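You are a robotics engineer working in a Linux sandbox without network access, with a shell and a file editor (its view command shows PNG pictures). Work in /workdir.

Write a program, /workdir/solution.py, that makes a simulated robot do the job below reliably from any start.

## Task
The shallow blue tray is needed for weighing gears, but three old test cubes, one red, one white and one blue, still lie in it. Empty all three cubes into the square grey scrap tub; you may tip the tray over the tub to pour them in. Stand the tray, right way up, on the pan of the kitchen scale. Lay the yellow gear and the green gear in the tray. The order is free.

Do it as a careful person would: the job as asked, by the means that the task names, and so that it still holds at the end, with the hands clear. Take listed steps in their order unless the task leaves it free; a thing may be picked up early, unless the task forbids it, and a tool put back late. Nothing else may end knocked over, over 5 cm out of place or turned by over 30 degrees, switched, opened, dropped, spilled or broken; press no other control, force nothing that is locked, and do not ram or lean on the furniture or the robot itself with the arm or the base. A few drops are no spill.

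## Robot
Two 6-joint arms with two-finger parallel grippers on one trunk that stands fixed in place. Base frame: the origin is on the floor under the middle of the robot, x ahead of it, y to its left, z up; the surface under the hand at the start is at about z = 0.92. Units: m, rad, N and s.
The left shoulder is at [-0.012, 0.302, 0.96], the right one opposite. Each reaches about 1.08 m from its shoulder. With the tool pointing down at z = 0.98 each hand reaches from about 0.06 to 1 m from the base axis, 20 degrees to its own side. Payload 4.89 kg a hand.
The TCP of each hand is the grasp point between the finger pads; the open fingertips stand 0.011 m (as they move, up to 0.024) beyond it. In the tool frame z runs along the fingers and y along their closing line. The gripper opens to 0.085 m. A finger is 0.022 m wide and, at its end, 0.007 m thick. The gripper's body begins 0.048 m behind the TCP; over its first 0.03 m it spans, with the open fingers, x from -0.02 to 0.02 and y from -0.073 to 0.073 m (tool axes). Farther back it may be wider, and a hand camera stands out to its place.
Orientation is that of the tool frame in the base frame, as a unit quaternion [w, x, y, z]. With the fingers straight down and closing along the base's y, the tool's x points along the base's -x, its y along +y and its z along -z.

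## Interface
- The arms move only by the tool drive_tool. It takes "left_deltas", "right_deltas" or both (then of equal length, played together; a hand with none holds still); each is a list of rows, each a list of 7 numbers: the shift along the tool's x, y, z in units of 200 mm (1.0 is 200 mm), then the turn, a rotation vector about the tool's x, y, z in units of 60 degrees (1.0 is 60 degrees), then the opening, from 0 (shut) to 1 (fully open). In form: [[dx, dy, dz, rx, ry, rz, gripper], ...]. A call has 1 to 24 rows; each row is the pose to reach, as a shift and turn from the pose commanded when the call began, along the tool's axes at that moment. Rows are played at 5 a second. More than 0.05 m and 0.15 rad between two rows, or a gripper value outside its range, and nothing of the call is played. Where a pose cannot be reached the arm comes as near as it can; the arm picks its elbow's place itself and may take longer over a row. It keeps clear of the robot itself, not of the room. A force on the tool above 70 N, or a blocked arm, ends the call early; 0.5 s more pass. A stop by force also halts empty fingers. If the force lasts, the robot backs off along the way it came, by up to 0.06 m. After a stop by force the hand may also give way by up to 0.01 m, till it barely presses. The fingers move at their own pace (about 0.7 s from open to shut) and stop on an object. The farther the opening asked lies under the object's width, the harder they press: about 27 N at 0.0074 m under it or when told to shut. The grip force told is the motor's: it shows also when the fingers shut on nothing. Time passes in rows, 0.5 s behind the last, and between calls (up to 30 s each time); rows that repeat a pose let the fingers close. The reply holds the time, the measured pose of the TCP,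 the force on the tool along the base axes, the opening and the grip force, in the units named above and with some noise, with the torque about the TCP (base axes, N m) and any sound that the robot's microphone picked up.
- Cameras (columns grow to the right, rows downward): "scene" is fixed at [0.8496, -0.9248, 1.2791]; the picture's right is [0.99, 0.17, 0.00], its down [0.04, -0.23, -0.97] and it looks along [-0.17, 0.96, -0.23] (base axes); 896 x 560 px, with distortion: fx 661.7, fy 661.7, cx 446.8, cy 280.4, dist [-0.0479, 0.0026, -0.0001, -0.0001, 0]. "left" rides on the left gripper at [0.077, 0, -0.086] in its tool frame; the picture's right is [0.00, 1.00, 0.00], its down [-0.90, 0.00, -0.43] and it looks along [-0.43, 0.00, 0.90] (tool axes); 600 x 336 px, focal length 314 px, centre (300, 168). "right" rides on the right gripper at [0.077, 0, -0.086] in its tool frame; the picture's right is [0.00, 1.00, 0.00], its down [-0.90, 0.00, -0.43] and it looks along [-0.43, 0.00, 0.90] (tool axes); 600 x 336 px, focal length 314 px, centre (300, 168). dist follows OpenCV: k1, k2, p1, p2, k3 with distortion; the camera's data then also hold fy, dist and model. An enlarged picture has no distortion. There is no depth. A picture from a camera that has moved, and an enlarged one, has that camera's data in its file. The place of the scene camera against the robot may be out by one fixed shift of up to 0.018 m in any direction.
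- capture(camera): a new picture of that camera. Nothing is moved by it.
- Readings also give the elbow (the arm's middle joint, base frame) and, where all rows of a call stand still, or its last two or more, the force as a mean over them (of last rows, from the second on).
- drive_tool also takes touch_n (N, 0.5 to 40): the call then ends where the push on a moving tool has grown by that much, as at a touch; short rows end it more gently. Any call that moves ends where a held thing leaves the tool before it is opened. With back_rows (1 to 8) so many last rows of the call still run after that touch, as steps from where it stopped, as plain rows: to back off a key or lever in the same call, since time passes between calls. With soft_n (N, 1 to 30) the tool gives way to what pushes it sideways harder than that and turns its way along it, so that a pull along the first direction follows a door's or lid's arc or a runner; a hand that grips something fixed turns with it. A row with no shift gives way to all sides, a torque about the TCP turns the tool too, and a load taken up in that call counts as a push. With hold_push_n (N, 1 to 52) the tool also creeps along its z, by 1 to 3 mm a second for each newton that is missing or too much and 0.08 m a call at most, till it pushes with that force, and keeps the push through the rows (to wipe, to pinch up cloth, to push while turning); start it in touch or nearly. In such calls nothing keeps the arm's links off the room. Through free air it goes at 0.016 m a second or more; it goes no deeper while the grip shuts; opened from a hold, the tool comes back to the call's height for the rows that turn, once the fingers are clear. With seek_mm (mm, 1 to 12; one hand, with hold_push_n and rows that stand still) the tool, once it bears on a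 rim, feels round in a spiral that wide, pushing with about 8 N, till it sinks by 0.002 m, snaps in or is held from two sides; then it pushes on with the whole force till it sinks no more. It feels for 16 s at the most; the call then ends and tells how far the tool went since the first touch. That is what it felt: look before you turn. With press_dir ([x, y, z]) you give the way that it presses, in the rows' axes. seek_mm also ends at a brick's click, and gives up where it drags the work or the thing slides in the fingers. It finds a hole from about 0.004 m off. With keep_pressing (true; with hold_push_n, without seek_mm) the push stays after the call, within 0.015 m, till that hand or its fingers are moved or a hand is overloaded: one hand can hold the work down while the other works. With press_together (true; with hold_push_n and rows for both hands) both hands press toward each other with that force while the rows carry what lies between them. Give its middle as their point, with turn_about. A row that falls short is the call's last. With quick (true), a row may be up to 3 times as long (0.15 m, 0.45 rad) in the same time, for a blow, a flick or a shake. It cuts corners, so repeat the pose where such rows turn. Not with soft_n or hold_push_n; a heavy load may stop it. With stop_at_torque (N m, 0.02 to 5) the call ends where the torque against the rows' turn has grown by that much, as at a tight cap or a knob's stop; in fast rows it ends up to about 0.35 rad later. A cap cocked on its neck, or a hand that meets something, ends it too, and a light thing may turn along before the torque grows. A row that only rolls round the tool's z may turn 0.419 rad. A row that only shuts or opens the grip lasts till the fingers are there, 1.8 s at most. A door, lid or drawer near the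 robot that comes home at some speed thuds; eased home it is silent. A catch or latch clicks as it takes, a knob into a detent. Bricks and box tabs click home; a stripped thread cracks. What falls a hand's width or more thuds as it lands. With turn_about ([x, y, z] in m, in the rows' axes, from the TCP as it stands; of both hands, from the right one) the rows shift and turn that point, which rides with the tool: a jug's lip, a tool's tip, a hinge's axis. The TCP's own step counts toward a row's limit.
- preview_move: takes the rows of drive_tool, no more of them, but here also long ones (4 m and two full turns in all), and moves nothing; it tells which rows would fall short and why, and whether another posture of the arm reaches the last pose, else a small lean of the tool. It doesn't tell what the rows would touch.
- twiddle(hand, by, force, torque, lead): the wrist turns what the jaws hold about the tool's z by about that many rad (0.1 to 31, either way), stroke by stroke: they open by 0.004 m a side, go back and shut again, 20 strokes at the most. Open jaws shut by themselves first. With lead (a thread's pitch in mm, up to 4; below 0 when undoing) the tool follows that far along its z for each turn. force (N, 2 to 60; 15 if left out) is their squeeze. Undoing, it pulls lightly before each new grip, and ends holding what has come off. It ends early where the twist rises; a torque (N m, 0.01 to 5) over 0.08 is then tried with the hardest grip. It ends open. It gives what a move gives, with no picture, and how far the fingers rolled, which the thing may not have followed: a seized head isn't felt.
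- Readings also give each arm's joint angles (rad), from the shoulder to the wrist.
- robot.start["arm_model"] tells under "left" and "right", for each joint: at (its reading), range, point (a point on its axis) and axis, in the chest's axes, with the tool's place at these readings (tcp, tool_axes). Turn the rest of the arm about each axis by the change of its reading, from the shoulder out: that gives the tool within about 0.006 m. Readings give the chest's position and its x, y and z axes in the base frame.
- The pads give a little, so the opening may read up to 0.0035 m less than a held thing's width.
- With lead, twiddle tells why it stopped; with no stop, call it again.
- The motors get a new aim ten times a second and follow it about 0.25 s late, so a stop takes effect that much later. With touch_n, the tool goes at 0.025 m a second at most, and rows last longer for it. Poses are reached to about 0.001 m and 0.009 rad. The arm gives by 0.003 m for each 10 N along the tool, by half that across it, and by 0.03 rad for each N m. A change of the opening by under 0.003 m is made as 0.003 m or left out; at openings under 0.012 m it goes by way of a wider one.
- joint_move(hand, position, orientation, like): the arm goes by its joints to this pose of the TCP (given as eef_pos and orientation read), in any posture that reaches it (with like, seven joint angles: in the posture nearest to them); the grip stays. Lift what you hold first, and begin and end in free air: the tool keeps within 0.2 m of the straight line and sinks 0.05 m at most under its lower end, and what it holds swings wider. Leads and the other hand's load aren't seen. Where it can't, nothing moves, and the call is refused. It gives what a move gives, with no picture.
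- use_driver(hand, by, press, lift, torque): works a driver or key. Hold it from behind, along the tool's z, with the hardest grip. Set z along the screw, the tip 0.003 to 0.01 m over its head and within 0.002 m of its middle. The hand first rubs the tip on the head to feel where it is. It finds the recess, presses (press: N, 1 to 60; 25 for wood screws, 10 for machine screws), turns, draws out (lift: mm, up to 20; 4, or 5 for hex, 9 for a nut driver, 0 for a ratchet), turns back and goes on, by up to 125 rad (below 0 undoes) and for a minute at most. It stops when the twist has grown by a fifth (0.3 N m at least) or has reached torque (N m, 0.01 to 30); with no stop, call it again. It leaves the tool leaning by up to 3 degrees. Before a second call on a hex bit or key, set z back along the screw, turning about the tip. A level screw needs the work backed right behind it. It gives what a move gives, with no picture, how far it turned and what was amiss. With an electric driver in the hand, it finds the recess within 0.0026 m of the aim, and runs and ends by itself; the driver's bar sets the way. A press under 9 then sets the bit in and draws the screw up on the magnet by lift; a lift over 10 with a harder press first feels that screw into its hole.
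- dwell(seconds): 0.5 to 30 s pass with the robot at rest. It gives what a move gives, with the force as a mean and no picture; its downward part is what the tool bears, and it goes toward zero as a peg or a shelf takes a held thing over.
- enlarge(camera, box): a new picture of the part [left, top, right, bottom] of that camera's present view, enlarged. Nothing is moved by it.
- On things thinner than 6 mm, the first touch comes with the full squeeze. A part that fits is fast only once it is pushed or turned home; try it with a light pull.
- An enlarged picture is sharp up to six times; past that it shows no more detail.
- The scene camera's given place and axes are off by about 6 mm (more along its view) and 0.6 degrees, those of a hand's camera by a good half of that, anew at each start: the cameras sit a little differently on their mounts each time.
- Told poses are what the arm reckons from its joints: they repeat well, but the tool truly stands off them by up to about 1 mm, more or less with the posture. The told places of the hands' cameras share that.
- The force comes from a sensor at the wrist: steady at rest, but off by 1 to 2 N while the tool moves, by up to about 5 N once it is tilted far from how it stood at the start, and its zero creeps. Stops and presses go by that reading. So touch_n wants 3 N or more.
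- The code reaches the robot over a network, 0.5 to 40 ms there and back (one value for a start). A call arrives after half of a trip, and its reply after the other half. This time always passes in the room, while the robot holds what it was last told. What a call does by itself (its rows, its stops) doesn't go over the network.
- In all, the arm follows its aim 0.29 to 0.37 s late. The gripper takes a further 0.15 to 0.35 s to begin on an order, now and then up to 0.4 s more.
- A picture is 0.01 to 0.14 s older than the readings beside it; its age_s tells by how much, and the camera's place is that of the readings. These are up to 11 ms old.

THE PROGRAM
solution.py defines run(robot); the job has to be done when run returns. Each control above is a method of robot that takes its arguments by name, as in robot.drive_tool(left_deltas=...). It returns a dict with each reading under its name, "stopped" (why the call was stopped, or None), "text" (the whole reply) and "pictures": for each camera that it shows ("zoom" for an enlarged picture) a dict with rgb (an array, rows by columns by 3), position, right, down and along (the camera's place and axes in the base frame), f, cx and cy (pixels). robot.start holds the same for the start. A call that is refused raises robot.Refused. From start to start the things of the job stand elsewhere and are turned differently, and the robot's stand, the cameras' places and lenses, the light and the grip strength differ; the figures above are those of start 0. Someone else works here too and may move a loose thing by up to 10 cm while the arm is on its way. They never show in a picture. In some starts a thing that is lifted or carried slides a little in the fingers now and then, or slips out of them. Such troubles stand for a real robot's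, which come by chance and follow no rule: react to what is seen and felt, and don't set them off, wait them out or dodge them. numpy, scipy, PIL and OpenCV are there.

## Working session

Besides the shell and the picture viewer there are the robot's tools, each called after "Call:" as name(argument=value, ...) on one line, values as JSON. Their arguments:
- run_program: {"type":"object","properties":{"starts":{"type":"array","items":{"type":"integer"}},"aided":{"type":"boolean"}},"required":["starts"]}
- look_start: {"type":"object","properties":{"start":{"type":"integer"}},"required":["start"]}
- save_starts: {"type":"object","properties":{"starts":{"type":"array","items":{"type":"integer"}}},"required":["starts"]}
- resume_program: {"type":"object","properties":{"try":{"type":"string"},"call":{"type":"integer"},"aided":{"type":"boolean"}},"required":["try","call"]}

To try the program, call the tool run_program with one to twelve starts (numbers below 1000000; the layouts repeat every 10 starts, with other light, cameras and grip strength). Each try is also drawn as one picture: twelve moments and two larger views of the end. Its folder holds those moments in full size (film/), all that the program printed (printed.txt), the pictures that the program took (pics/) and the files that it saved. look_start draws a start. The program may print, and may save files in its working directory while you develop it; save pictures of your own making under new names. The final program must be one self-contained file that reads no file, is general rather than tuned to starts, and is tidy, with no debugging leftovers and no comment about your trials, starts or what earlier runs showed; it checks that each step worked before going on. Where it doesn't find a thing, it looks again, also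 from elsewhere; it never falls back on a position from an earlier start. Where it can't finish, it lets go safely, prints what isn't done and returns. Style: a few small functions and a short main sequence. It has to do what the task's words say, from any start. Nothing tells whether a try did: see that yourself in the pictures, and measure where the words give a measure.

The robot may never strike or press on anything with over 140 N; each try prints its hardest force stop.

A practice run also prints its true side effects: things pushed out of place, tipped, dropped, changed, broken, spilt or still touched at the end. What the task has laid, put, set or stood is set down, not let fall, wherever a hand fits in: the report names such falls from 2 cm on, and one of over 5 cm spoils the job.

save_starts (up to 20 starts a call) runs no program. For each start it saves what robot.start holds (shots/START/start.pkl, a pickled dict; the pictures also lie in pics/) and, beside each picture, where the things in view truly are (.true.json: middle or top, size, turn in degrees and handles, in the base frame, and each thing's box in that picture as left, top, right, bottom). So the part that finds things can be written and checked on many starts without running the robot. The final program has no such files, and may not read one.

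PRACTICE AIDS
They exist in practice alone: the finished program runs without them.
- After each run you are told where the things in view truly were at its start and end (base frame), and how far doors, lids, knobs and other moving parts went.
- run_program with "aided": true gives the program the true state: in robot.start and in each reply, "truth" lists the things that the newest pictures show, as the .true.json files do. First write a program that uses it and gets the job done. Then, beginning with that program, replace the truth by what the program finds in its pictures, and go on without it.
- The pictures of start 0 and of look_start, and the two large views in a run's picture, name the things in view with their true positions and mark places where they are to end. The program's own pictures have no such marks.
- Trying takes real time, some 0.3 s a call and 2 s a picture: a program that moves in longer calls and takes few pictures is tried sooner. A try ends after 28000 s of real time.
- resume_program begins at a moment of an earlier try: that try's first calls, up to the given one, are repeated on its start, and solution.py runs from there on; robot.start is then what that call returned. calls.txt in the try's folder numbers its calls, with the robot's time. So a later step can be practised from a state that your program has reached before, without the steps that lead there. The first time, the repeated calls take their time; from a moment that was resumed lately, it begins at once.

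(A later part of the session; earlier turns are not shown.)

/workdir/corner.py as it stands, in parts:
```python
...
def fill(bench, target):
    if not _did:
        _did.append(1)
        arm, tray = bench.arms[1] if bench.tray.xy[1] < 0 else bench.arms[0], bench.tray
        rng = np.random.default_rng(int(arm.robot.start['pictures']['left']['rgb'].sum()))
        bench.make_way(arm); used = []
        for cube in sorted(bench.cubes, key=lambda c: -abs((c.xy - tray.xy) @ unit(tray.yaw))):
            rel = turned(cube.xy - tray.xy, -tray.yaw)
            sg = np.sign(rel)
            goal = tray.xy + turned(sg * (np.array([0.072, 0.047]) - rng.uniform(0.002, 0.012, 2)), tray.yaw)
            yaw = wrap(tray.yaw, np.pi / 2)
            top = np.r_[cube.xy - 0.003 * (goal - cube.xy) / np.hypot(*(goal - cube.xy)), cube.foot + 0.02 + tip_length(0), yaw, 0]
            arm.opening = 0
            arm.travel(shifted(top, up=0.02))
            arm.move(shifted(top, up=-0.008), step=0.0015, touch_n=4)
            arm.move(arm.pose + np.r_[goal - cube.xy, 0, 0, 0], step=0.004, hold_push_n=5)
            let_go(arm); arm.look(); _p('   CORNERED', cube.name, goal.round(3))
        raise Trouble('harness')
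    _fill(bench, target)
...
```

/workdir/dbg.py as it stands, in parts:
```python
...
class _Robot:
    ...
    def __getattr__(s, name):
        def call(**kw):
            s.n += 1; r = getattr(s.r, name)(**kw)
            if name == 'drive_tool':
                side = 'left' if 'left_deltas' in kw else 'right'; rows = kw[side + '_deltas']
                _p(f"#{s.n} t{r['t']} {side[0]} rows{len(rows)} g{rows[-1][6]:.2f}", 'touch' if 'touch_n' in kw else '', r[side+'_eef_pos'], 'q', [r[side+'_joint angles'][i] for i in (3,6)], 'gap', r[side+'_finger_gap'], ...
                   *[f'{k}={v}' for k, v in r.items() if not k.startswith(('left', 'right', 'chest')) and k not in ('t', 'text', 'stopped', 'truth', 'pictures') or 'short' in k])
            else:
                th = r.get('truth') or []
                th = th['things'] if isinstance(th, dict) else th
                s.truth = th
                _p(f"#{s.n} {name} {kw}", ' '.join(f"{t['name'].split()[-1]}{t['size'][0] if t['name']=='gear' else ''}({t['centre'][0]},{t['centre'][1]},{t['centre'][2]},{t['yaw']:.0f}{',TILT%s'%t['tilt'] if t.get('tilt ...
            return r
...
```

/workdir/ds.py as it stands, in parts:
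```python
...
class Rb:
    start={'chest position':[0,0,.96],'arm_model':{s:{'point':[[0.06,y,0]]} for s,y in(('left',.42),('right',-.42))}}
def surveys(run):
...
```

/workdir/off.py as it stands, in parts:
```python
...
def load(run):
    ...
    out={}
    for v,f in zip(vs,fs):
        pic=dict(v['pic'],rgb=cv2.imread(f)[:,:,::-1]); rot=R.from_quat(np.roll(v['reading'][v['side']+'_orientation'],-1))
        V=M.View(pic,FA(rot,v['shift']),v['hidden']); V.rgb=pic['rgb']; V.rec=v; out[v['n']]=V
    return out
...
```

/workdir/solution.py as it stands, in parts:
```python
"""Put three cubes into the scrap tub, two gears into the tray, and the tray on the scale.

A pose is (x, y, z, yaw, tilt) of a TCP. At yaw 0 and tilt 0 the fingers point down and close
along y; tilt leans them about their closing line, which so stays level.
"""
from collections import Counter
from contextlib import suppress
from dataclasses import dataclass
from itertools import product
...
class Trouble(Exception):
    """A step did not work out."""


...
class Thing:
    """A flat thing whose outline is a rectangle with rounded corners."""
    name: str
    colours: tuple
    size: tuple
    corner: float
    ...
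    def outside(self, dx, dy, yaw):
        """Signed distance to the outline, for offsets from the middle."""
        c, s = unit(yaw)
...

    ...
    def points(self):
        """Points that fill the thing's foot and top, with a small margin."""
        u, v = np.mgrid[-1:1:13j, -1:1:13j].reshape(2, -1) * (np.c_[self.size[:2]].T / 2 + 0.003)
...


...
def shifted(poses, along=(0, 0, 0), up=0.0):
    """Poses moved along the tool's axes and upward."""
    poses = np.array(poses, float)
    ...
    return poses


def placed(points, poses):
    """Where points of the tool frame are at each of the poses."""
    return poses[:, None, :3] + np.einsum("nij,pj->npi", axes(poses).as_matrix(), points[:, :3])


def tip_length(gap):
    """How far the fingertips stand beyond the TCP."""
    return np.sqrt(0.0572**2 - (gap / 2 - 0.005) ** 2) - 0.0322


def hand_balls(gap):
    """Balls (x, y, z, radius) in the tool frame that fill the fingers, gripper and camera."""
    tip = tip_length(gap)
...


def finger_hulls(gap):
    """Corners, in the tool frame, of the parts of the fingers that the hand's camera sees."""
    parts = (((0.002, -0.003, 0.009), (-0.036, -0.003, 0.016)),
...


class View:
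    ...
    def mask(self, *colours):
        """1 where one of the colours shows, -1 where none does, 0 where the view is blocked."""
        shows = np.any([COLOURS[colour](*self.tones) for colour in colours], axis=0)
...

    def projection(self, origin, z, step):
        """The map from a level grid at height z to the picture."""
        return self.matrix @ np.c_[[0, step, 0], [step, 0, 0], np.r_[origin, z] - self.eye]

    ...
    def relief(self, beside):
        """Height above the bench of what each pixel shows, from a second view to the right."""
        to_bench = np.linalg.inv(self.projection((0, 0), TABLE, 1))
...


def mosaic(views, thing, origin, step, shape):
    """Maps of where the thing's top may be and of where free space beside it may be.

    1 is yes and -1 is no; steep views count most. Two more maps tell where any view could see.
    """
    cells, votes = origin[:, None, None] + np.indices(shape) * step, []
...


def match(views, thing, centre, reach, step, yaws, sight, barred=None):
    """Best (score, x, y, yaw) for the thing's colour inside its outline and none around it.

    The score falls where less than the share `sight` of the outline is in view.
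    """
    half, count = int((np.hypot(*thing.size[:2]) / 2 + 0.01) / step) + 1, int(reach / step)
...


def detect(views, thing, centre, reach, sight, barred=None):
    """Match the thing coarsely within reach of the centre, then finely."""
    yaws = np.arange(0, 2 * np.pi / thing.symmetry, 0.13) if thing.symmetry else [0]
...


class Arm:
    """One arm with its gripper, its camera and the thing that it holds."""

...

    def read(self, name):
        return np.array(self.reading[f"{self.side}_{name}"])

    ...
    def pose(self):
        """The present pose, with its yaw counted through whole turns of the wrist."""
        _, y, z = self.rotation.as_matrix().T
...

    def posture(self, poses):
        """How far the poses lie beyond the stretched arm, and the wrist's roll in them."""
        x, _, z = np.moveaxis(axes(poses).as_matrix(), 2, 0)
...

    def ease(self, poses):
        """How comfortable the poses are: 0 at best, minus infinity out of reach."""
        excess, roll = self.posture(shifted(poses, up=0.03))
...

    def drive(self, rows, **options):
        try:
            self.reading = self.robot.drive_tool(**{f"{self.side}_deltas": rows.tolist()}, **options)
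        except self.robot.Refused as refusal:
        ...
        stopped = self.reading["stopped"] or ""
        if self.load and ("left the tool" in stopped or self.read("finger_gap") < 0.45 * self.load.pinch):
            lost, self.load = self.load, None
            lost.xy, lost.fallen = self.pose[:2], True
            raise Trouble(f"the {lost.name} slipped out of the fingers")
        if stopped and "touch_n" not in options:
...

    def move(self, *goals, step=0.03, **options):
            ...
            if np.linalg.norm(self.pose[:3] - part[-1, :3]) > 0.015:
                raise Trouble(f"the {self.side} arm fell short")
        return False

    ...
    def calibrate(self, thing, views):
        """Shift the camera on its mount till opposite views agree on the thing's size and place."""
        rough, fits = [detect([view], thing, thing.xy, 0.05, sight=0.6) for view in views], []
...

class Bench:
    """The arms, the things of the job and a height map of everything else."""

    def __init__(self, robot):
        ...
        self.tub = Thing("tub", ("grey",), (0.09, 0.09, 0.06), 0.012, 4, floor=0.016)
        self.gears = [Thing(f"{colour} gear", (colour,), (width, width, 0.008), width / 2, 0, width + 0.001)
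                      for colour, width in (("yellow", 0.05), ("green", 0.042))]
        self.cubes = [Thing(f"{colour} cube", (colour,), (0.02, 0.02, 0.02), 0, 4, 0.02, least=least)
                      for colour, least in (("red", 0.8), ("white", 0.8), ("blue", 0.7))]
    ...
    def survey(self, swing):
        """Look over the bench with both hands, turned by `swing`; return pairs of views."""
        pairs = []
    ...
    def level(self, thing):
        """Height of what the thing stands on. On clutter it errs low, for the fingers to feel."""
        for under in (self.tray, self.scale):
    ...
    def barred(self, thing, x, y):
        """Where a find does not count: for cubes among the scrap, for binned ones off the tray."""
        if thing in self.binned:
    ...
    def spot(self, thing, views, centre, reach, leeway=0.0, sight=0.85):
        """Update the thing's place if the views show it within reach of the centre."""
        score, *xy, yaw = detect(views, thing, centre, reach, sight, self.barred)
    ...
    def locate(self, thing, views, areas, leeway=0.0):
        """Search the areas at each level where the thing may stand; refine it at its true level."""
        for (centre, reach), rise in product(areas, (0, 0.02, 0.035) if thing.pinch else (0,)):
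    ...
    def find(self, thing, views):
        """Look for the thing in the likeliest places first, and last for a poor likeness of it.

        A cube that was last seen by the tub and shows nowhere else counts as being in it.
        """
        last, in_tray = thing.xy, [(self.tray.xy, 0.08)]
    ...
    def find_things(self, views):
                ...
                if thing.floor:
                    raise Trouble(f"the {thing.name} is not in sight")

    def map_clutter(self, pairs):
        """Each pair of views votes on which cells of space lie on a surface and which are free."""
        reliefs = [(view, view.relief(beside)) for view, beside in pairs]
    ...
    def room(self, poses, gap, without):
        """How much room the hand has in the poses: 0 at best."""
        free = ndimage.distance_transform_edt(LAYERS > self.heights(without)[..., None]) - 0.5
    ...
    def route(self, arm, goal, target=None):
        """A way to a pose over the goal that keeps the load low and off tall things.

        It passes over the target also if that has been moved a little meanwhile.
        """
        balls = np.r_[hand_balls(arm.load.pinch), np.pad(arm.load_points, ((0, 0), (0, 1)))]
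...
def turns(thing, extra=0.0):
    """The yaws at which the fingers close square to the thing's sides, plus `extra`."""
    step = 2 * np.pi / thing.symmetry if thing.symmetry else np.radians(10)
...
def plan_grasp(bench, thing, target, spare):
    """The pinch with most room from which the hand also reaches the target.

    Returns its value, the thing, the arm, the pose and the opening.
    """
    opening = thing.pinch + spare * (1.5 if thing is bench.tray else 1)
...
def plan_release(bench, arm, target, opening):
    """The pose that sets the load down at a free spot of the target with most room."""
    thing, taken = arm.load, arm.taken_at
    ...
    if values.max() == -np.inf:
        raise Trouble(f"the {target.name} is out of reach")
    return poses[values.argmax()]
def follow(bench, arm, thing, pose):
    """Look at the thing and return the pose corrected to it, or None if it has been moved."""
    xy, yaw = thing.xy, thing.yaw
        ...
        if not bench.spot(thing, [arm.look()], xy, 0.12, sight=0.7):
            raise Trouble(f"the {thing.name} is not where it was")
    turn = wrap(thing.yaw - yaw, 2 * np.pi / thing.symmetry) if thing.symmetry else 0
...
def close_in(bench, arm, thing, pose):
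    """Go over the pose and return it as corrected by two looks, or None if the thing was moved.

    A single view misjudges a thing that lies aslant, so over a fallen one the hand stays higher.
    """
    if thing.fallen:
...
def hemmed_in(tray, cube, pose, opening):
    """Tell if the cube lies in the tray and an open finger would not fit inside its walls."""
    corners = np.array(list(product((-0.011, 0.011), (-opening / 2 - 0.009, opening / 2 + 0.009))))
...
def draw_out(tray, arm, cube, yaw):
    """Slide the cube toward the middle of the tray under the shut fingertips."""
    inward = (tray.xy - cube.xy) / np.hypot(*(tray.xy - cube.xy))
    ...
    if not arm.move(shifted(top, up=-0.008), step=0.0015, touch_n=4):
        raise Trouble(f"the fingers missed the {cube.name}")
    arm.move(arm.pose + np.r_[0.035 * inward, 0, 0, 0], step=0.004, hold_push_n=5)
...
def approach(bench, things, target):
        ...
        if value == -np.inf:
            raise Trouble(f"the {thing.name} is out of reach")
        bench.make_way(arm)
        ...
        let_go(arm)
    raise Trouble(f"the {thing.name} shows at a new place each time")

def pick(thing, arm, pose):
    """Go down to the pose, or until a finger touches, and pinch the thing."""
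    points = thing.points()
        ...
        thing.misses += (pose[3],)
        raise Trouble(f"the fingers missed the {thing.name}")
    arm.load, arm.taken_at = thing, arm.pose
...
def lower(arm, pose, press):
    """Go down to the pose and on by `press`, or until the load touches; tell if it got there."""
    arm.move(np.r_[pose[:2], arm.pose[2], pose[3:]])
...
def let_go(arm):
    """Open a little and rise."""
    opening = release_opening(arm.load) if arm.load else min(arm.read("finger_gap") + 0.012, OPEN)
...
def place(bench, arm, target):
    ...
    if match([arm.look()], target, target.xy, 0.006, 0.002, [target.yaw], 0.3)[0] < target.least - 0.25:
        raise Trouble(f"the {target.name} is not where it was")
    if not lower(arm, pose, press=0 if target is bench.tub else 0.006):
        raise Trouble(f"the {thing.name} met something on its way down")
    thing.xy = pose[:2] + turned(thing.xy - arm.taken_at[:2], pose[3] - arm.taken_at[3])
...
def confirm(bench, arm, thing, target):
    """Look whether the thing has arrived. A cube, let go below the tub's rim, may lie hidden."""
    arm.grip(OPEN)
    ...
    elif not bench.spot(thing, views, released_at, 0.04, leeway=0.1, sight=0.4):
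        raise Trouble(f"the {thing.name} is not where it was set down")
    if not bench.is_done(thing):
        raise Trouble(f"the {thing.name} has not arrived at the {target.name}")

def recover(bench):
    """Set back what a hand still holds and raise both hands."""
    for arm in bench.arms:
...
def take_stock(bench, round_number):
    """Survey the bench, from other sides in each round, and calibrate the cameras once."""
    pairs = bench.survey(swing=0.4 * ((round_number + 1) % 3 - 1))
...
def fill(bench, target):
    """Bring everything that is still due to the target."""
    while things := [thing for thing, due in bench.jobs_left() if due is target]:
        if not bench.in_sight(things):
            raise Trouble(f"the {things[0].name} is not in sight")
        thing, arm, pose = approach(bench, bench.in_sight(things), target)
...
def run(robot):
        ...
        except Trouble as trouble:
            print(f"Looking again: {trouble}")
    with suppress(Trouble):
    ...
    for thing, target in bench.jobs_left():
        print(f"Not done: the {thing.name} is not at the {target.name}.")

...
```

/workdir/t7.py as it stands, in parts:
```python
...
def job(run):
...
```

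```bash
cd /workdir; wc -l main.py; awk '{ if (length($0)>100) n++; if (length($0)>m) m=length($0) } END {print n, m}' main.py; python3 -m pyflakes main.py 2>&1 | head; python3 -m pycodestyle --max-line-length=110 main.py 2>&1 | head; cat rep.py; python3 rep.py 012 | cut -c1-200; ls -la --time-style=full-iso runs | tail -12
```

```text
779 main.py
29 109
python3.13: No module named pyflakes
python3.13: No module named pycodestyle
# summary of aided runs: end state from the last truth seen, weakest scores, troubles, moves by others
import sys,glob,re,pickle,numpy as np
for d in sorted(glob.glob(f'runs/{sys.argv[1]}_*')):
    L=open(d+'/log.txt').read().split('\n'); lo={}
    for l in L:
        m=re.match(r'   spot (\w+)( \w+)? True ([\d.]+) .*views (\d+)',l)
        if m: k=m.group(1)[:3]+('*' if m.group(4)!='1' else ''); lo[k]=min(lo.get(k,1),float(m.group(3)))
        m=re.match(r'   verify (\w+) ([-\d.]+)',l)
        if m: k='v'+m.group(1)[:3]; lo[k]=min(lo.get(k,1),float(m.group(2)))
    err=max([np.abs(np.array(re.findall(r'-?\d+\.',m.group(1)),float)).max() for l in L if (m:=re.search(r'err \[(.*?)\] views 1 ',l))] or [0])
    F=max(abs(float(m.group(1))) for l in L if (m:=re.search(r' F \[.*?, .*?, (.*?)\]',l)))
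    out=f"{d[9:]} grasps {sum('   grasp' in l for l in L)} err {err:.0f} F {F:.0f} low "+' '.join(f'{k}{v:.2f}'.replace('0.','.') for k,v in lo.items() if v<0.8)
    vs=pickle.load(open(d+'/views.pkl','rb'))[-14:]; T={}
    for v in vs:
        for t in v['truth'] or []:
            if t['name']=='test cube': T.setdefault('cubes',set()).add(tuple(t['centre']))
            elif t['name']=='gear' and t['size'][0]>.04: T[t['size'][0]]=t
            elif 'centre' in t or t['name']=='kitchen scale pan': T[t['name']]=t
    if T:
        tub,tray=T['scrap tub']['centre'],T['parts tray']['centre']; pan=T.get('kitchen scale pan',{'top':[np.nan]*3})['top']
        out+=f" | cubes {[(int(np.hypot(c[0]-tub[0],c[1]-tub[1])*1e3),int(c[2]*1e3-920)) for c in T.get('cubes',[])]} tray {(np.subtract(tray,pan)*1e3).round().astype(int)} gears {[(int(T[k]['centre'][2]*1e3-920),T[k]['tilt']) for k in (.052,.044) if k in T]}"
    print(out)
    for l in L:
        if 'TROUBLE' in l or 'FORCED' in l: print('     ',l.strip()[:120])
start36 grasps 9 err 2 F 8 low sca*.71 yel*.75 gre*.75 vsca.57 sca.69 | cubes [(10, 14), (30, 14), (34, 14)] tray [ 3  2 15] gears [(30, 0), (30, 0)]
      FORCED DROP red cube 15
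      TROUBLE the red cube slipped out of the fingers
      FORCED MOVE tray [-0.017  0.013]
      FORCED DROP yellow gear 11
      TROUBLE the yellow gear slipped out of the fingers
      FORCED DROP tray 6
      TROUBLE the tray slipped out of the fingers
start37 grasps 9 err 11 F 3 low sca*.78 vtub.03 gre.73 vsca.64 sca.76 | cubes [(41, 14), (15, 14), (35, 14)] tray [ 0 -5 15] gears [(30, 0), (30, 0)]
      FORCED MOVE tub [-0.068 -0.033]
      TROUBLE the tub is not where it was
      FORCED DROP white cube 17
      TROUBLE the white cube slipped out of the fingers
      FORCED DROP yellow gear 9
      TROUBLE the yellow gear slipped out of the fingers
      FORCED DROP tray 20
start38 grasps 11 err 2 F 3 low sca*.73 tra*.74 yel*.71 gre*.71 blu.79 vtub.18 vsca.72 sca.66 | cubes [(20, 14), (40, 14), (23, 18)] tray [ 1  2 15] gears [(30, 0), (30, 0)]
      FORCED MOVE tub [0.071 0.034]
      TROUBLE the tub is not where it was
      FORCED DROP red cube 16
      TROUBLE the red cube slipped out of the fingers
      TROUBLE the white cube slipped out of the fingers
      FORCED DROP yellow gear 7
      TROUBLE the yellow gear slipped out of the fingers
      FORCED DROP tray 14
      TROUBLE the tray slipped out of the fingers
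start39 grasps 19 err 2 F 4 low sca*.71 tra*.75 tub*.77 yel*.78 gre*.72 vtub.71 vtra.43 vsca.63 sca.68 | cubes [(10, 14), (18, 25), (330, 32)] tray [ 9  2 15] gears [(30, 0), (30, 0)]
      FORCED DROP white cube 17
      TROUBLE the white cube slipped out of the fingers
      TROUBLE the fingers missed the red cube
      TROUBLE the fingers missed the red cube
      TROUBLE the fingers missed the red cube
      FORCED MOVE tray [ 0.004 -0.075]
      TROUBLE the tray is not where it was
      FORCED DROP green gear 8
      TROUBLE the green gear slipped out of the fingers
      FORCED DROP tray 9
      TROUBLE the tray slipped out of the fingers
      TROUBLE the fingers missed the red cube
      TROUBLE the fingers missed the red cube
      TROUBLE the fingers missed the red cube
      TROUBLE the fingers missed the red cube
      TROUBLE the fingers missed the red cube
      TROUBLE the fingers missed the red cube
      TROUBLE the fingers missed the red cube
start42 grasps 10 err 3 F 2 low sca*.73 yel*.77 gre*.68 vtub.22 gre.69 vsca.51 sca.68 | cubes [(10, 26), (15, 26), (26, 14)] tray [ 0  0 15] gears [(30, 0), (30, 0)]
      FORCED MOVE tub [ 0.004 -0.067]
      TROUBLE the tub is not where it was
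      FORCED DROP white cube 17
      TROUBLE the white cube slipped out of the fingers
      FORCED DROP green gear 8
      TROUBLE the green gear slipped out of the fingers
      FORCED DROP tray 16
      TROUBLE the tray slipped out of the fingers
start44 grasps 9 err 1 F 2 low sca*.78 blu.79 vtra.22 vsca.67 sca.78 | cubes [(20, 14), (12, 26), (38, 14)] tray [ 0 -6 15] gears [(30, 0), (30, 0)]
      FORCED DROP red cube 18
      TROUBLE the red cube slipped out of the fingers
      FORCED MOVE tray [0.02  0.008]
      TROUBLE the tray is not where it was
      FORCED DROP green gear 8
      TROUBLE the green gear slipped out of the fingers
      FORCED DROP tray 18
drwxr-xr-x  4 agent agent 4096 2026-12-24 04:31:58.636259188 +0000 011_start31
drwxr-xr-x  4 agent agent 4096 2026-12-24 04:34:13.564264879 +0000 011_start33
drwxr-xr-x  4 agent agent 4096 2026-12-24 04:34:16.716265012 +0000 011_start35
drwxr-xr-x  4 agent agent 4096 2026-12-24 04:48:55.388302073 +0000 012_start36
drwxr-xr-x  4 agent agent 4096 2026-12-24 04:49:03.408302411 +0000 012_start37
drwxr-xr-x  4 agent agent 4096 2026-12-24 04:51:42.424309118 +0000 012_start38
drwxr-xr-x  4 agent agent 4096 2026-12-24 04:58:58.140327496 +0000 012_start39
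drwxr-xr-x  4 agent agent 4096 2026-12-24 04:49:46.724304238 +0000 012_start42
drwxr-xr-x  4 agent agent 4096 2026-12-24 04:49:14.944302898 +0000 012_start44
drwxr-xr-x  4 agent agent 4096 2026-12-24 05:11:46.024359884 +0000 013_start39
drwxr-xr-x  4 agent agent 4096 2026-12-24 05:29:06.016403749 +0000 014_start39
drwxr-xr-x  4 agent agent 4096 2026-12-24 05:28:29.332402202 +0000 014_start41
```

```bash
cd /workdir && cp main.py main_v6.py && cat > main.py <<'E'
"""Put three cubes into the scrap tub, two gears into the tray, and the tray on the scale.

The work goes in rounds: survey the bench with the hands' cameras, then carry what is still due to
one target. A step that fails raises Trouble, and the next round begins from what is then seen.

A pose is (x, y, z, yaw, tilt) of a TCP. At yaw 0 and tilt 0 the fingers point down and close
along y; tilt leans them about their closing line, which so stays level.
"""
from collections import Counter
from contextlib import suppress
from dataclasses import dataclass
from itertools import product

import cv2
import numpy as np
from scipy import ndimage
from scipy.spatial.transform import Rotation

ROUNDS = 16
TABLE, CRUISE = 0.92, 1.10  # heights of the bench top and of free travel
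OPEN = 0.085
TOOL_LENGTH, WRIST_LINK, SIDE_OFFSET, STRETCHED, ROLL_LIMIT = 0.242, 0.1, 0.134, 0.808, 2.95

# The height map's cells, and the areas (centre, reach) in which things are searched.
GRID_ORIGIN, GRID_STEP, GRID_SHAPE = np.array([0.2, -0.6]), 0.004, (265, 300)
GRID = GRID_ORIGIN[:, None, None] + np.indices(GRID_SHAPE) * GRID_STEP
LAYERS = np.arange(0.002, 0.16, GRID_STEP)
NEAR_BENCH, WHOLE_BENCH = ((0.55, 0), 0.35), ((0.72, 0), 0.5)

PARK = {"left": (0.35, 0.52, 1.25, 0, 0), "right": (0.35, -0.52, 1.25, 0, 0)}
SURVEY = {
    "right": [(0.48, -0.2, 1.25, 0, -0.25), (0.7, -0.42, 1.22, 1.2, 0),
              (0.78, -0.3, 1.2, 0.3, 0.2), (0.74, -0.1, 1.2, 0, 0.1)],
    "left": [(0.48, 0.18, 1.25, 0, -0.2), (0.68, 0.25, 1.25, 0, -0.1), (0.78, 0.1, 1.18, -1, 0.1)],
}

# Tests on hue, chroma and lightness, all taken relative to the wood of the bench.
COLOURS = {
    "wood": lambda h, c, v: (abs(h + 72) < 12) & (abs(c - 0.34) < 0.15) & (v > -1.5),
    "yellow": lambda h, c, v: (abs(h + 86) < 14) & (c > 0.5),
    "green": lambda h, c, v: (abs(h + 141) < 20) & (c > 0.22) & (v > -2.2),
    "red": lambda h, c, v: (abs(h + 3) < 23) & (c > 0.35),
    "blue": lambda h, c, v: (abs(h - 112) < 19) & (c > 0.33),
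    "azure": lambda h, c, v: (h > 100) & (c > 0.17),
    "white": lambda h, c, v: (c < 0.15) & (v > -1),
    "grey": lambda h, c, v: (c < 0.15) | (c < 0.3) & (v < -1.6),
    "steel": lambda h, c, v: ((c < 0.17) | (abs(h + 40) < 21) & (c < 0.36)) & (v > -1.25),
}


class Trouble(Exception):
    """A step did not work out."""


# ---------------------------------------------------------------- geometry

def wrap(angle, period=2 * np.pi):
    return (angle + period / 2) % period - period / 2


def unit(angle):
    return np.stack([np.cos(angle), np.sin(angle)], -1)


def turned(xy, angle):
    return xy[..., :1] * unit(angle) + xy[..., 1:2] * unit(angle + np.pi / 2)


def axes(poses):
    poses = np.asarray(poses, float)
    return Rotation.from_euler("ZY", np.stack([poses[..., 3], np.pi - poses[..., 4]], -1))


def shifted(poses, along=(0, 0, 0), up=0.0):
    """Poses moved along the tool's axes and upward."""
    poses = np.array(poses, float)
    poses[..., :3] += axes(poses).apply(along) + (0, 0, up)
    return poses


def placed(points, poses):
    """Where points of the tool frame are at each of the poses."""
    return poses[:, None, :3] + np.einsum("nij,pj->npi", axes(poses).as_matrix(), points[:, :3])


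def tip_length(gap):
    """How far the fingertips stand beyond the TCP."""
    return np.sqrt(0.0572**2 - (gap / 2 - 0.005) ** 2) - 0.0322


def hand_balls(gap):
    """Balls (x, y, z, radius) in the tool frame that fill the fingers, gripper and camera."""
    tip = tip_length(gap)
    balls = [(0, 0, z, 0.044) for z in (-0.1, -0.15, -0.2)]
    balls += [(-0.044, 0, -0.095, 0.028), (0.085, 0, -0.098, 0.026)]
    for side in (-1, 1):
        balls += [(x, side * (gap / 2 + r), tip - back, r + 0.0005) for x in (-0.007, 0.007)
                  for back, r in ((0.004, 0.004), (0.016, 0.006), (0.03, 0.007))]
        balls += [(0, side * (gap / 2 + 0.016), tip - 0.048, 0.017),
                  (0, side * (0.046 + 0.12 * gap), -0.065, 0.02), (0, side * 0.025, -0.06, 0.022)]
    return np.array(balls)


def finger_hulls(gap):
    """Corners, in the tool frame, of the parts of the fingers that the hand's camera sees."""
    parts = (((0.002, -0.003, 0.009), (-0.036, -0.003, 0.016)),
             ((-0.034, -0.006, 0.02), (-0.07, -0.02, 0.045)))
    return [[(x, side * (gap / 2 + y), tip_length(gap) + z)
             for z, *ys in part for y in ys for x in (-0.014, 0.014)]
            for side in (-1, 1) for part in parts]


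@dataclass(eq=False)
class Thing:
    """A flat thing whose outline is a rectangle with rounded corners."""
    name: str
    colours: tuple
    size: tuple
    corner: float  # radius of the corners
    symmetry: int  # how often the outline repeats in a turn; 0 if it is round
    pinch: float = 0.0  # width between the fingers; 0 if it is not to be carried
    floor: float = 0.0  # height at which it bears other things; 0 if it is no target
    least: float = 0.7  # score from which it counts as seen
    xy: np.ndarray = None
    yaw: float = 0.0
    foot: float = TABLE
    fallen: bool = False  # it has slipped, so it may lie aslant
    misses: tuple = ()  # yaws at which the fingers failed to get it

    def outside(self, dx, dy, yaw):
        """Signed distance to the outline, for offsets from the middle."""
        c, s = unit(yaw)
        u = np.abs(c * dx + s * dy) - self.size[0] / 2 + self.corner
        v = np.abs(c * dy - s * dx) - self.size[1] / 2 + self.corner
        inner = np.minimum(np.maximum(u, v), 0)
        return np.hypot(np.maximum(u, 0), np.maximum(v, 0)) + inner - self.corner

    def distance(self, x, y):
        """Signed distance to the outline, for places on the bench."""
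        return self.outside(x - self.xy[0], y - self.xy[1], self.yaw)

    def points(self):
        """Points that fill the thing's foot and top, with a small margin."""
        u, v = np.mgrid[-1:1:13j, -1:1:13j].reshape(2, -1) * (np.c_[self.size[:2]].T / 2 + 0.003)
        xy = self.xy + turned(np.c_[u, v][self.outside(u, v, 0) < 0.005], self.yaw)
        return np.array([(*point, self.foot + z) for point in xy for z in (0, self.size[2])])

    def square_yaws(self, extra=0.0):
        """The yaws at which the fingers close square to the thing's sides, plus `extra`."""
        step = 2 * np.pi / self.symmetry if self.symmetry else np.radians(10)
        yaws = (self.yaw + extra) % step + step * np.arange(-40, 40)
        return yaws[np.abs(yaws) < 4.2]


# ---------------------------------------------------------------- seeing

def tones(rgb):
    """Hue, chroma and lightness of each pixel, with the wood of the bench as the colour balance."""
    red, light, blue = np.moveaxis(np.log(rgb.astype(np.float32) + 4), 2, 0)
    red, blue = red - light, blue - light
    wood = (red > 0) & (red < 0.3) & (blue < -0.22) & (blue > -0.7) & (light > 4.2)
    red, blue = red - np.median(red[wood]) + 0.12, blue - np.median(blue[wood]) - 0.28
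    return np.degrees(np.arctan2(blue, red)), np.hypot(red, blue), light - np.median(light[wood])


def disparity(left, right):
    """How far each pixel of the left picture has moved in the right one; -9 where unknown."""
    matcher = cv2.StereoSGBM_create(
        minDisparity=-8, numDisparities=64, blockSize=5, P1=1200, P2=7500, disp12MaxDiff=1,
        preFilterCap=31, uniquenessRatio=8, speckleWindowSize=60, speckleRange=1,
        mode=cv2.STEREO_SGBM_MODE_HH)
    pair = [cv2.copyMakeBorder(rgb, 0, 0, 64, 8, cv2.BORDER_REPLICATE) for rgb in (left, right)]
    return matcher.compute(*pair)[:, 64:-8] / 16


class View:
    """A picture from a hand's camera, in which the `hidden` sets of points block the view."""

    def __init__(self, picture, arm, hidden):
        self.arm, self.turn, self.told_eye = arm, arm.rotation, np.array(picture["position"])
        self.focal, self.rgb = picture["f"], cv2.GaussianBlur(picture["rgb"], (0, 0), 0.8)
        lens = np.array([[self.focal, 0, picture["cx"]], [0, self.focal, picture["cy"]], [0, 0, 1]])
        self.matrix = lens @ np.array([picture["right"], picture["down"], picture["along"]])
        self.tones, self.clear = tones(self.rgb), np.ones(self.rgb.shape[:2], np.float32)
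        for corners in hidden:
            pixels = (corners - self.eye) @ self.matrix.T
            outline = cv2.convexHull((pixels[:, :2] / pixels[:, 2:]).astype(np.int32))
            cv2.fillConvexPoly(self.clear, outline, 0)

    @property
    def eye(self):
        return self.told_eye + self.turn.apply(self.arm.camera_shift)

    def mask(self, *colours):
        """1 where one of the colours shows, -1 where none does, 0 where the view is blocked."""
        shows = np.any([COLOURS[colour](*self.tones) for colour in colours], axis=0)
        return np.where(shows, self.clear, -self.clear)

    def projection(self, origin, z, step):
        """The map from a level grid at height z to the picture."""
        return self.matrix @ np.c_[[0, step, 0], [step, 0, 0], np.r_[origin, z] - self.eye]

    def plan(self, image, origin, z, step, shape):
        """The image as seen from straight above, on a level grid at height z."""
        return cv2.warpPerspective(image, self.projection(origin, z, step), shape[::-1],
                                   flags=cv2.INTER_LINEAR | cv2.WARP_INVERSE_MAP)

    def relief(self, beside):
        """Height above the bench of what each pixel shows, from a second view to the right."""
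        to_bench = np.linalg.inv(self.projection((0, 0), TABLE, 1))
        warp = np.linalg.inv(beside.projection((0, 0), TABLE, 1) @ to_bench)
        rgb, clear = (cv2.warpPerspective(image, warp, self.clear.shape[::-1])
                      for image in (beside.rgb, beside.clear))
        parallax, wood = disparity(self.rgb, rgb), self.mask("wood") > 0
        v, u = np.indices(parallax.shape)
        partner = np.clip(u - parallax, 0, u.max()).astype(int)
        valid = (parallax > -8) & (self.clear * clear[v, partner] > 0.99)
        parallax -= np.median(parallax[valid & wood])
        depth = 1 / (np.dstack([u, v, np.ones_like(u)]) @ to_bench[2])
        ratio = parallax * depth / (self.focal * np.linalg.norm(beside.eye - self.eye))
        height = (self.eye[2] - TABLE) * ratio / (1 + ratio)
        height = np.where(wood & (height < 0.025), 0, np.maximum(height, 0.008))
        return np.where(valid, height, np.nan)


def mosaic(views, thing, origin, step, shape):
    """Maps of where the thing's top may be and of where free space beside it may be.

    1 is yes and -1 is no; steep views count most. Two more maps tell where any view could see.
    """
    cells, votes = origin[:, None, None] + np.indices(shape) * step, []
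    for view in views:
        mask = view.mask(*thing.colours)
        top = view.plan(mask, origin, thing.foot + thing.size[2], step, shape)
        foot = view.plan(mask, origin, thing.foot, step, shape)
        slant = np.hypot(*(cells - view.eye[:2, None, None])) / (view.eye[2] - thing.foot)
        votes.append(np.array([top, -np.minimum(top, foot)]) / (1 + slant**2) ** 5)
    weight = np.abs(votes).sum(0)
    return np.float32(np.sum(votes, 0) / np.maximum(weight, 1e-12)), np.float32(weight > 0)


def match(views, thing, centre, reach, step, yaws, sight, barred=None):
    """Best (score, x, y, yaw) for the thing's colour inside its outline and none around it.

    The score falls where less than the share `sight` of the outline is in view.
    """
    half, count = int((np.hypot(*thing.size[:2]) / 2 + 0.01) / step) + 1, int(reach / step)
    shape = (2 * (count + half) + 1,) * 2
    maps = mosaic(views, thing, np.array(centre) - (count + half) * step, step, shape)
    template = np.mgrid[-half:half + 1, -half:half + 1] * step
    offsets = np.mgrid[-count:count + 1, -count:count + 1] * step
    places = np.array(centre)[:, None, None] + offsets
    prior = -0.03 * np.hypot(*offsets) / reach - (barred(thing, *places) if barred else 0)
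    hits = []
    for yaw in yaws:
        distance, score = thing.outside(*template, yaw), prior
        inside = np.clip(0.5 - distance / step, 0, 1) * (distance > -0.012)
        around = np.clip(0.5 + distance / step, 0, 1) * (distance < 0.01)
        for image, seen, band in zip(*maps, (inside, around)):
            fit, share = (cv2.matchTemplate(layer, np.float32(band / band.sum()), cv2.TM_CCORR)
                          for layer in (image, seen))
            score = score + fit / np.maximum(share, sight) / 2
        hits.append((score.max(), *places.reshape(2, -1)[:, score.argmax()], yaw))
    return np.array(max(hits))


def detect(views, thing, centre, reach, sight, barred=None):
    """Match the thing coarsely within reach of the centre, then finely."""
    yaws = np.arange(0, 2 * np.pi / thing.symmetry, 0.13) if thing.symmetry else [0]
    step = 0.002 if thing.size[1] < 0.06 and reach < 0.3 else 0.004
    _, x, y, yaw = match(views, thing, centre, reach, step, yaws, sight, barred)
    yaws = yaw + np.radians(np.arange(-6, 7) if thing.symmetry else [0])
    return match(views, thing, (x, y), 0.006, 0.0007, yaws, sight, barred)


# ---------------------------------------------------------------- the arms and the bench

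class Arm:
    """One arm with its gripper, its camera and the thing that it holds."""

    def __init__(self, robot, side):
        self.robot, self.side, self.sign = robot, side, 1 if side == "left" else -1
        self.reading, self.opening = robot.start, OPEN
        first_joint = robot.start["arm_model"][side]["point"][0]
        self.base = np.add(robot.start["chest position"], first_joint)
        self.camera_shift, self.calibrated = np.zeros(3), False
        self.load = self.load_points = self.taken_at = None

    def read(self, name):
        return np.array(self.reading[f"{self.side}_{name}"])

    @property
    def gap(self):
        return float(self.read("finger_gap"))

    @property
    def rotation(self):
        return Rotation.from_quat(np.roll(self.read("orientation"), -1))

    @property
    def pose(self):
        """The present pose, with its yaw counted through whole turns of the wrist."""
        _, y, z = self.rotation.as_matrix().T
        joints = self.read("joint angles")
        rough = self.sign * (joints[6] - joints[0])
        yaw = rough + wrap(np.arctan2(-y[0], y[1]) - rough)
        return np.r_[self.read("eef_pos"), yaw, np.arctan2(z[:2] @ unit(yaw), -z[2])]

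    def posture(self, poses):
        """How far the poses lie beyond the stretched arm, and the wrist's roll in them."""
        x, _, z = np.moveaxis(axes(poses).as_matrix(), 2, 0)
        wrist = poses[:, :3] - TOOL_LENGTH * z - self.base
        offset = np.arcsin(np.minimum(1, SIDE_OFFSET / np.hypot(wrist[:, 0], wrist[:, 1])))
        heading = np.arctan2(wrist[:, 1], wrist[:, 0]) + self.sign * offset
        normal = np.c_[unit(heading + np.pi / 2), 0 * heading]
        link = np.cross(z, normal)
        link /= np.linalg.norm(link, axis=1, keepdims=True)
        span = np.linalg.norm(wrist - WRIST_LINK * link + self.sign * SIDE_OFFSET * normal, axis=1)
        roll = np.arctan2(np.sum(np.cross(link, x) * z, 1), -np.sum(x * link, 1))
        return span - STRETCHED, poses[:, 3] - heading + wrap(roll - poses[:, 3] + heading)

    def ease(self, poses):
        """How comfortable the poses are: 0 at best, minus infinity out of reach."""
        excess, roll = self.posture(shifted(poses, up=0.03))
        ease = -0.05 * np.abs(roll) - 0.3 * np.exp(excess / 0.03)
        return np.where((excess < -0.003) & (np.abs(roll) < ROLL_LIMIT), ease, -np.inf)

    def drive(self, rows, **options):
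        """Play the rows; a lost load and any stop but a wanted touch are Trouble."""
        deltas = {f"{self.side}_deltas": rows.tolist()}
        try:
            self.reading = self.robot.drive_tool(**deltas, **options)
        except self.robot.Refused as refusal:
            raise Trouble(refusal) from refusal
        stopped = self.reading["stopped"] or ""
        if self.load and ("left the tool" in stopped or self.gap < 0.45 * self.load.pinch):
            lost, self.load = self.load, None
            lost.xy, lost.fallen = self.pose[:2], True
            raise Trouble(f"the {lost.name} slipped out of the fingers")
        if stopped and "touch_n" not in options:
            raise Trouble(stopped)

    def path(self, goals, step):
        """Poses in small steps through the goals, drawn in where they are out of reach."""
        path = [self.pose]
        for goal in goals:
            change = np.subtract(goal, path[-1])
            count = int(max(np.linalg.norm(change[:3]) / step, np.hypot(*change[3:]) / 0.11)) + 1
            path += list(np.linspace(path[-1], goal, count + 1)[1:])
        path = np.array(path[1:])
        for _ in range(5):
            inward, excess = self.base[:2] - path[:, :2], np.maximum(self.posture(path)[0], 0)
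            path[:, :2] += inward * (excess / np.hypot(*inward.T))[:, None]
        return path

    def move(self, *goals, step=0.03, **options):
        """Go through the goals; tell if a touch ended the move."""
        path = self.path(goals, step)
        for first in range(0, len(path), 24):
            part, inverse = path[first:first + 24], self.rotation.inv()
            self.drive(np.c_[inverse.apply(part[:, :3] - self.pose[:3]) / 0.2,
                             (inverse * axes(part)).as_rotvec() / (np.pi / 3),
                             np.full(len(part), self.opening / OPEN)], **options)
            if self.reading["stopped"]:
                return True
            if np.linalg.norm(self.pose[:3] - part[-1, :3]) > 0.015:
                raise Trouble(f"the {self.side} arm fell short")
        return False

    def travel(self, goal):
        """Go up to the height of free travel, across, and down to the goal."""
        ends = np.array([self.pose, goal])
        ends[:, 2] = np.maximum(ends[:, 2], CRUISE)
        self.move(*ends, goal, step=0.04)

    def grip(self, opening):
        self.opening = opening
        self.drive(np.array([[0, 0, 0, 0, 0, 0, opening / OPEN]] * 3))

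    def look(self):
        hidden = finger_hulls(self.gap) + ([self.load_points] if self.load else [])
        picture = self.robot.capture(camera=self.side)["pictures"][self.side]
        return View(picture, self, [self.pose[:3] + self.rotation.apply(hull) for hull in hidden])

    def look_from_both_sides(self, thing):
        views = []
        for yaw in np.array([1, -1]) * np.copysign(np.pi / 2, self.pose[3]):
            self.travel([*(thing.xy - 0.02 * unit(yaw)), thing.foot + thing.size[2] + 0.14, yaw, 0])
            views.append(self.look())
        return views

    def calibrate(self, thing, views):
        """Shift the camera on its mount till opposite views agree on the thing's size and place."""
        rough, fits = [detect([view], thing, thing.xy, 0.05, sight=0.6) for view in views], []
        for depth in np.linspace(-0.016, 0.016, 17):
            self.camera_shift = np.array([0, 0, depth])
            hits = np.array([match([view], thing, xy, 0.012, 0.001, [yaw], sight=0.6)
                             for view, (_, *xy, yaw) in zip(views, rough)])
            fits.append((hits[:, 0].mean(), *(hits[0, 1:3] - hits[1, 1:3]) / 2, -depth))
        score, *shift = max(fits)
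        self.calibrated = score > thing.least and np.hypot(*shift[:2]) < 0.015
        self.camera_shift = views[1].turn.inv().apply(shift) * self.calibrated


class Bench:
    """The arms, the things of the job and a height map of everything else."""

    def __init__(self, robot):
        self.arms = [Arm(robot, side) for side in SURVEY]
        self.scale = Thing("scale", ("steel", "azure"), (0.22, 0.17, 0.018), 0.02, 2,
                           floor=0.018, least=0.6)
        self.tray = Thing("tray", ("azure",), (0.17, 0.12, 0.03), 0.012, 2, 0.003, floor=0.004)
        self.tub = Thing("tub", ("grey",), (0.09, 0.09, 0.06), 0.012, 4, floor=0.016)
        self.gears = [Thing(f"{colour} gear", (colour,), (2 * r, 2 * r, 0.008), r, 0, 2 * r + 0.001)
                      for colour, r in (("yellow", 0.025), ("green", 0.021))]
        self.cubes = [Thing(f"{colour} cube", (colour,), (0.02,) * 3, 0, 4, 0.02, least=least)
                      for colour, least in (("red", 0.8), ("white", 0.8), ("blue", 0.7))]
        self.things = [self.scale, self.tray, self.tub, *self.gears, *self.cubes]
        self.missing = set(self.things)
        self.binned = {}  # the cubes in the tub, with their offsets from its middle
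        self.clutter = np.zeros(GRID_SHAPE)

    def make_way(self, arm=None):
        """Park all arms but the given one."""
        for other in self.arms:
            if other is not arm and np.linalg.norm(other.pose - PARK[other.side]) > 0.05:
                other.travel(PARK[other.side])

    def survey(self, swing):
        """Look over the bench with both hands, turned by `swing`; return pairs of views."""
        pairs = []
        for arm in self.arms:
            self.make_way(arm)
            arm.opening = OPEN
            for pose in np.add(SURVEY[arm.side], (0, 0, 0, swing, 0)):
                arm.travel(shifted(pose, (0, -0.02, 0)))
                view = arm.look()
                arm.move(shifted(arm.pose, (0, 0.04, 0)))
                pairs.append((view, arm.look()))
        return pairs

    def level(self, thing):
        """Height of what the thing stands on. On clutter it errs low, for the fingers to feel."""
        for under in (self.tray, self.scale):
            if under.size > thing.size and under.distance(*thing.xy) < 0:
                return under.foot + under.floor
        ground = np.median(self.clutter[thing.distance(*GRID) < 0])
        return TABLE + (ground - 0.005 if ground > 0.02 and thing.pinch else 0)

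    def barred(self, thing, x, y):
        """Where a find does not count: for cubes among the scrap, for binned ones off the tray."""
        if thing in self.binned:
            return self.tray.distance(x, y) > -0.01
        return thing in self.cubes and self.tub.distance(x, y) < 0

    def spot(self, thing, views, centre, reach, leeway=0.0, sight=0.85):
        """Update the thing's place if the views show it within reach of the centre."""
        score, *xy, yaw = detect(views, thing, centre, reach, sight, self.barred)
        if score < thing.least - leeway:
            return False
        thing.xy, thing.yaw = np.array(xy), yaw
        return True

    def locate(self, thing, views, areas, leeway=0.0):
        """Search the areas at each level where the thing may stand; refine it at its true level."""
        for (centre, reach), rise in product(areas, (0, 0.02, 0.035) if thing.pinch else (0,)):
            thing.foot = TABLE + rise
            if self.spot(thing, views, centre, reach, leeway):
                thing.foot = self.level(thing)
                return self.spot(thing, views, thing.xy, 0.03, leeway + 0.1)
        return False

    def find(self, thing, views):
        """Look for the thing in the likeliest places first, and last for a poor likeness of it.

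        A cube that was last seen by the tub and shows nowhere else counts as being in it.
        """
        last, in_tray = thing.xy, [(self.tray.xy, 0.08)]
        known = [] if last is None or thing in self.binned else [(last, 0.15)]
        if thing in self.cubes:
            areas = in_tray + known
        else:
            areas = [WHOLE_BENCH] if thing in self.gears else known + [NEAR_BENCH, WHOLE_BENCH]
        if self.locate(thing, views, areas):
            self.binned.pop(thing, None)
            return True
        if thing in self.cubes and known and self.tub.distance(*last) < 0.05:
            self.binned[thing] = last - self.tub.xy
        if thing in self.binned:
            return True
        return bool(thing.pinch and known) and self.locate(thing, views, known + in_tray, 0.3)

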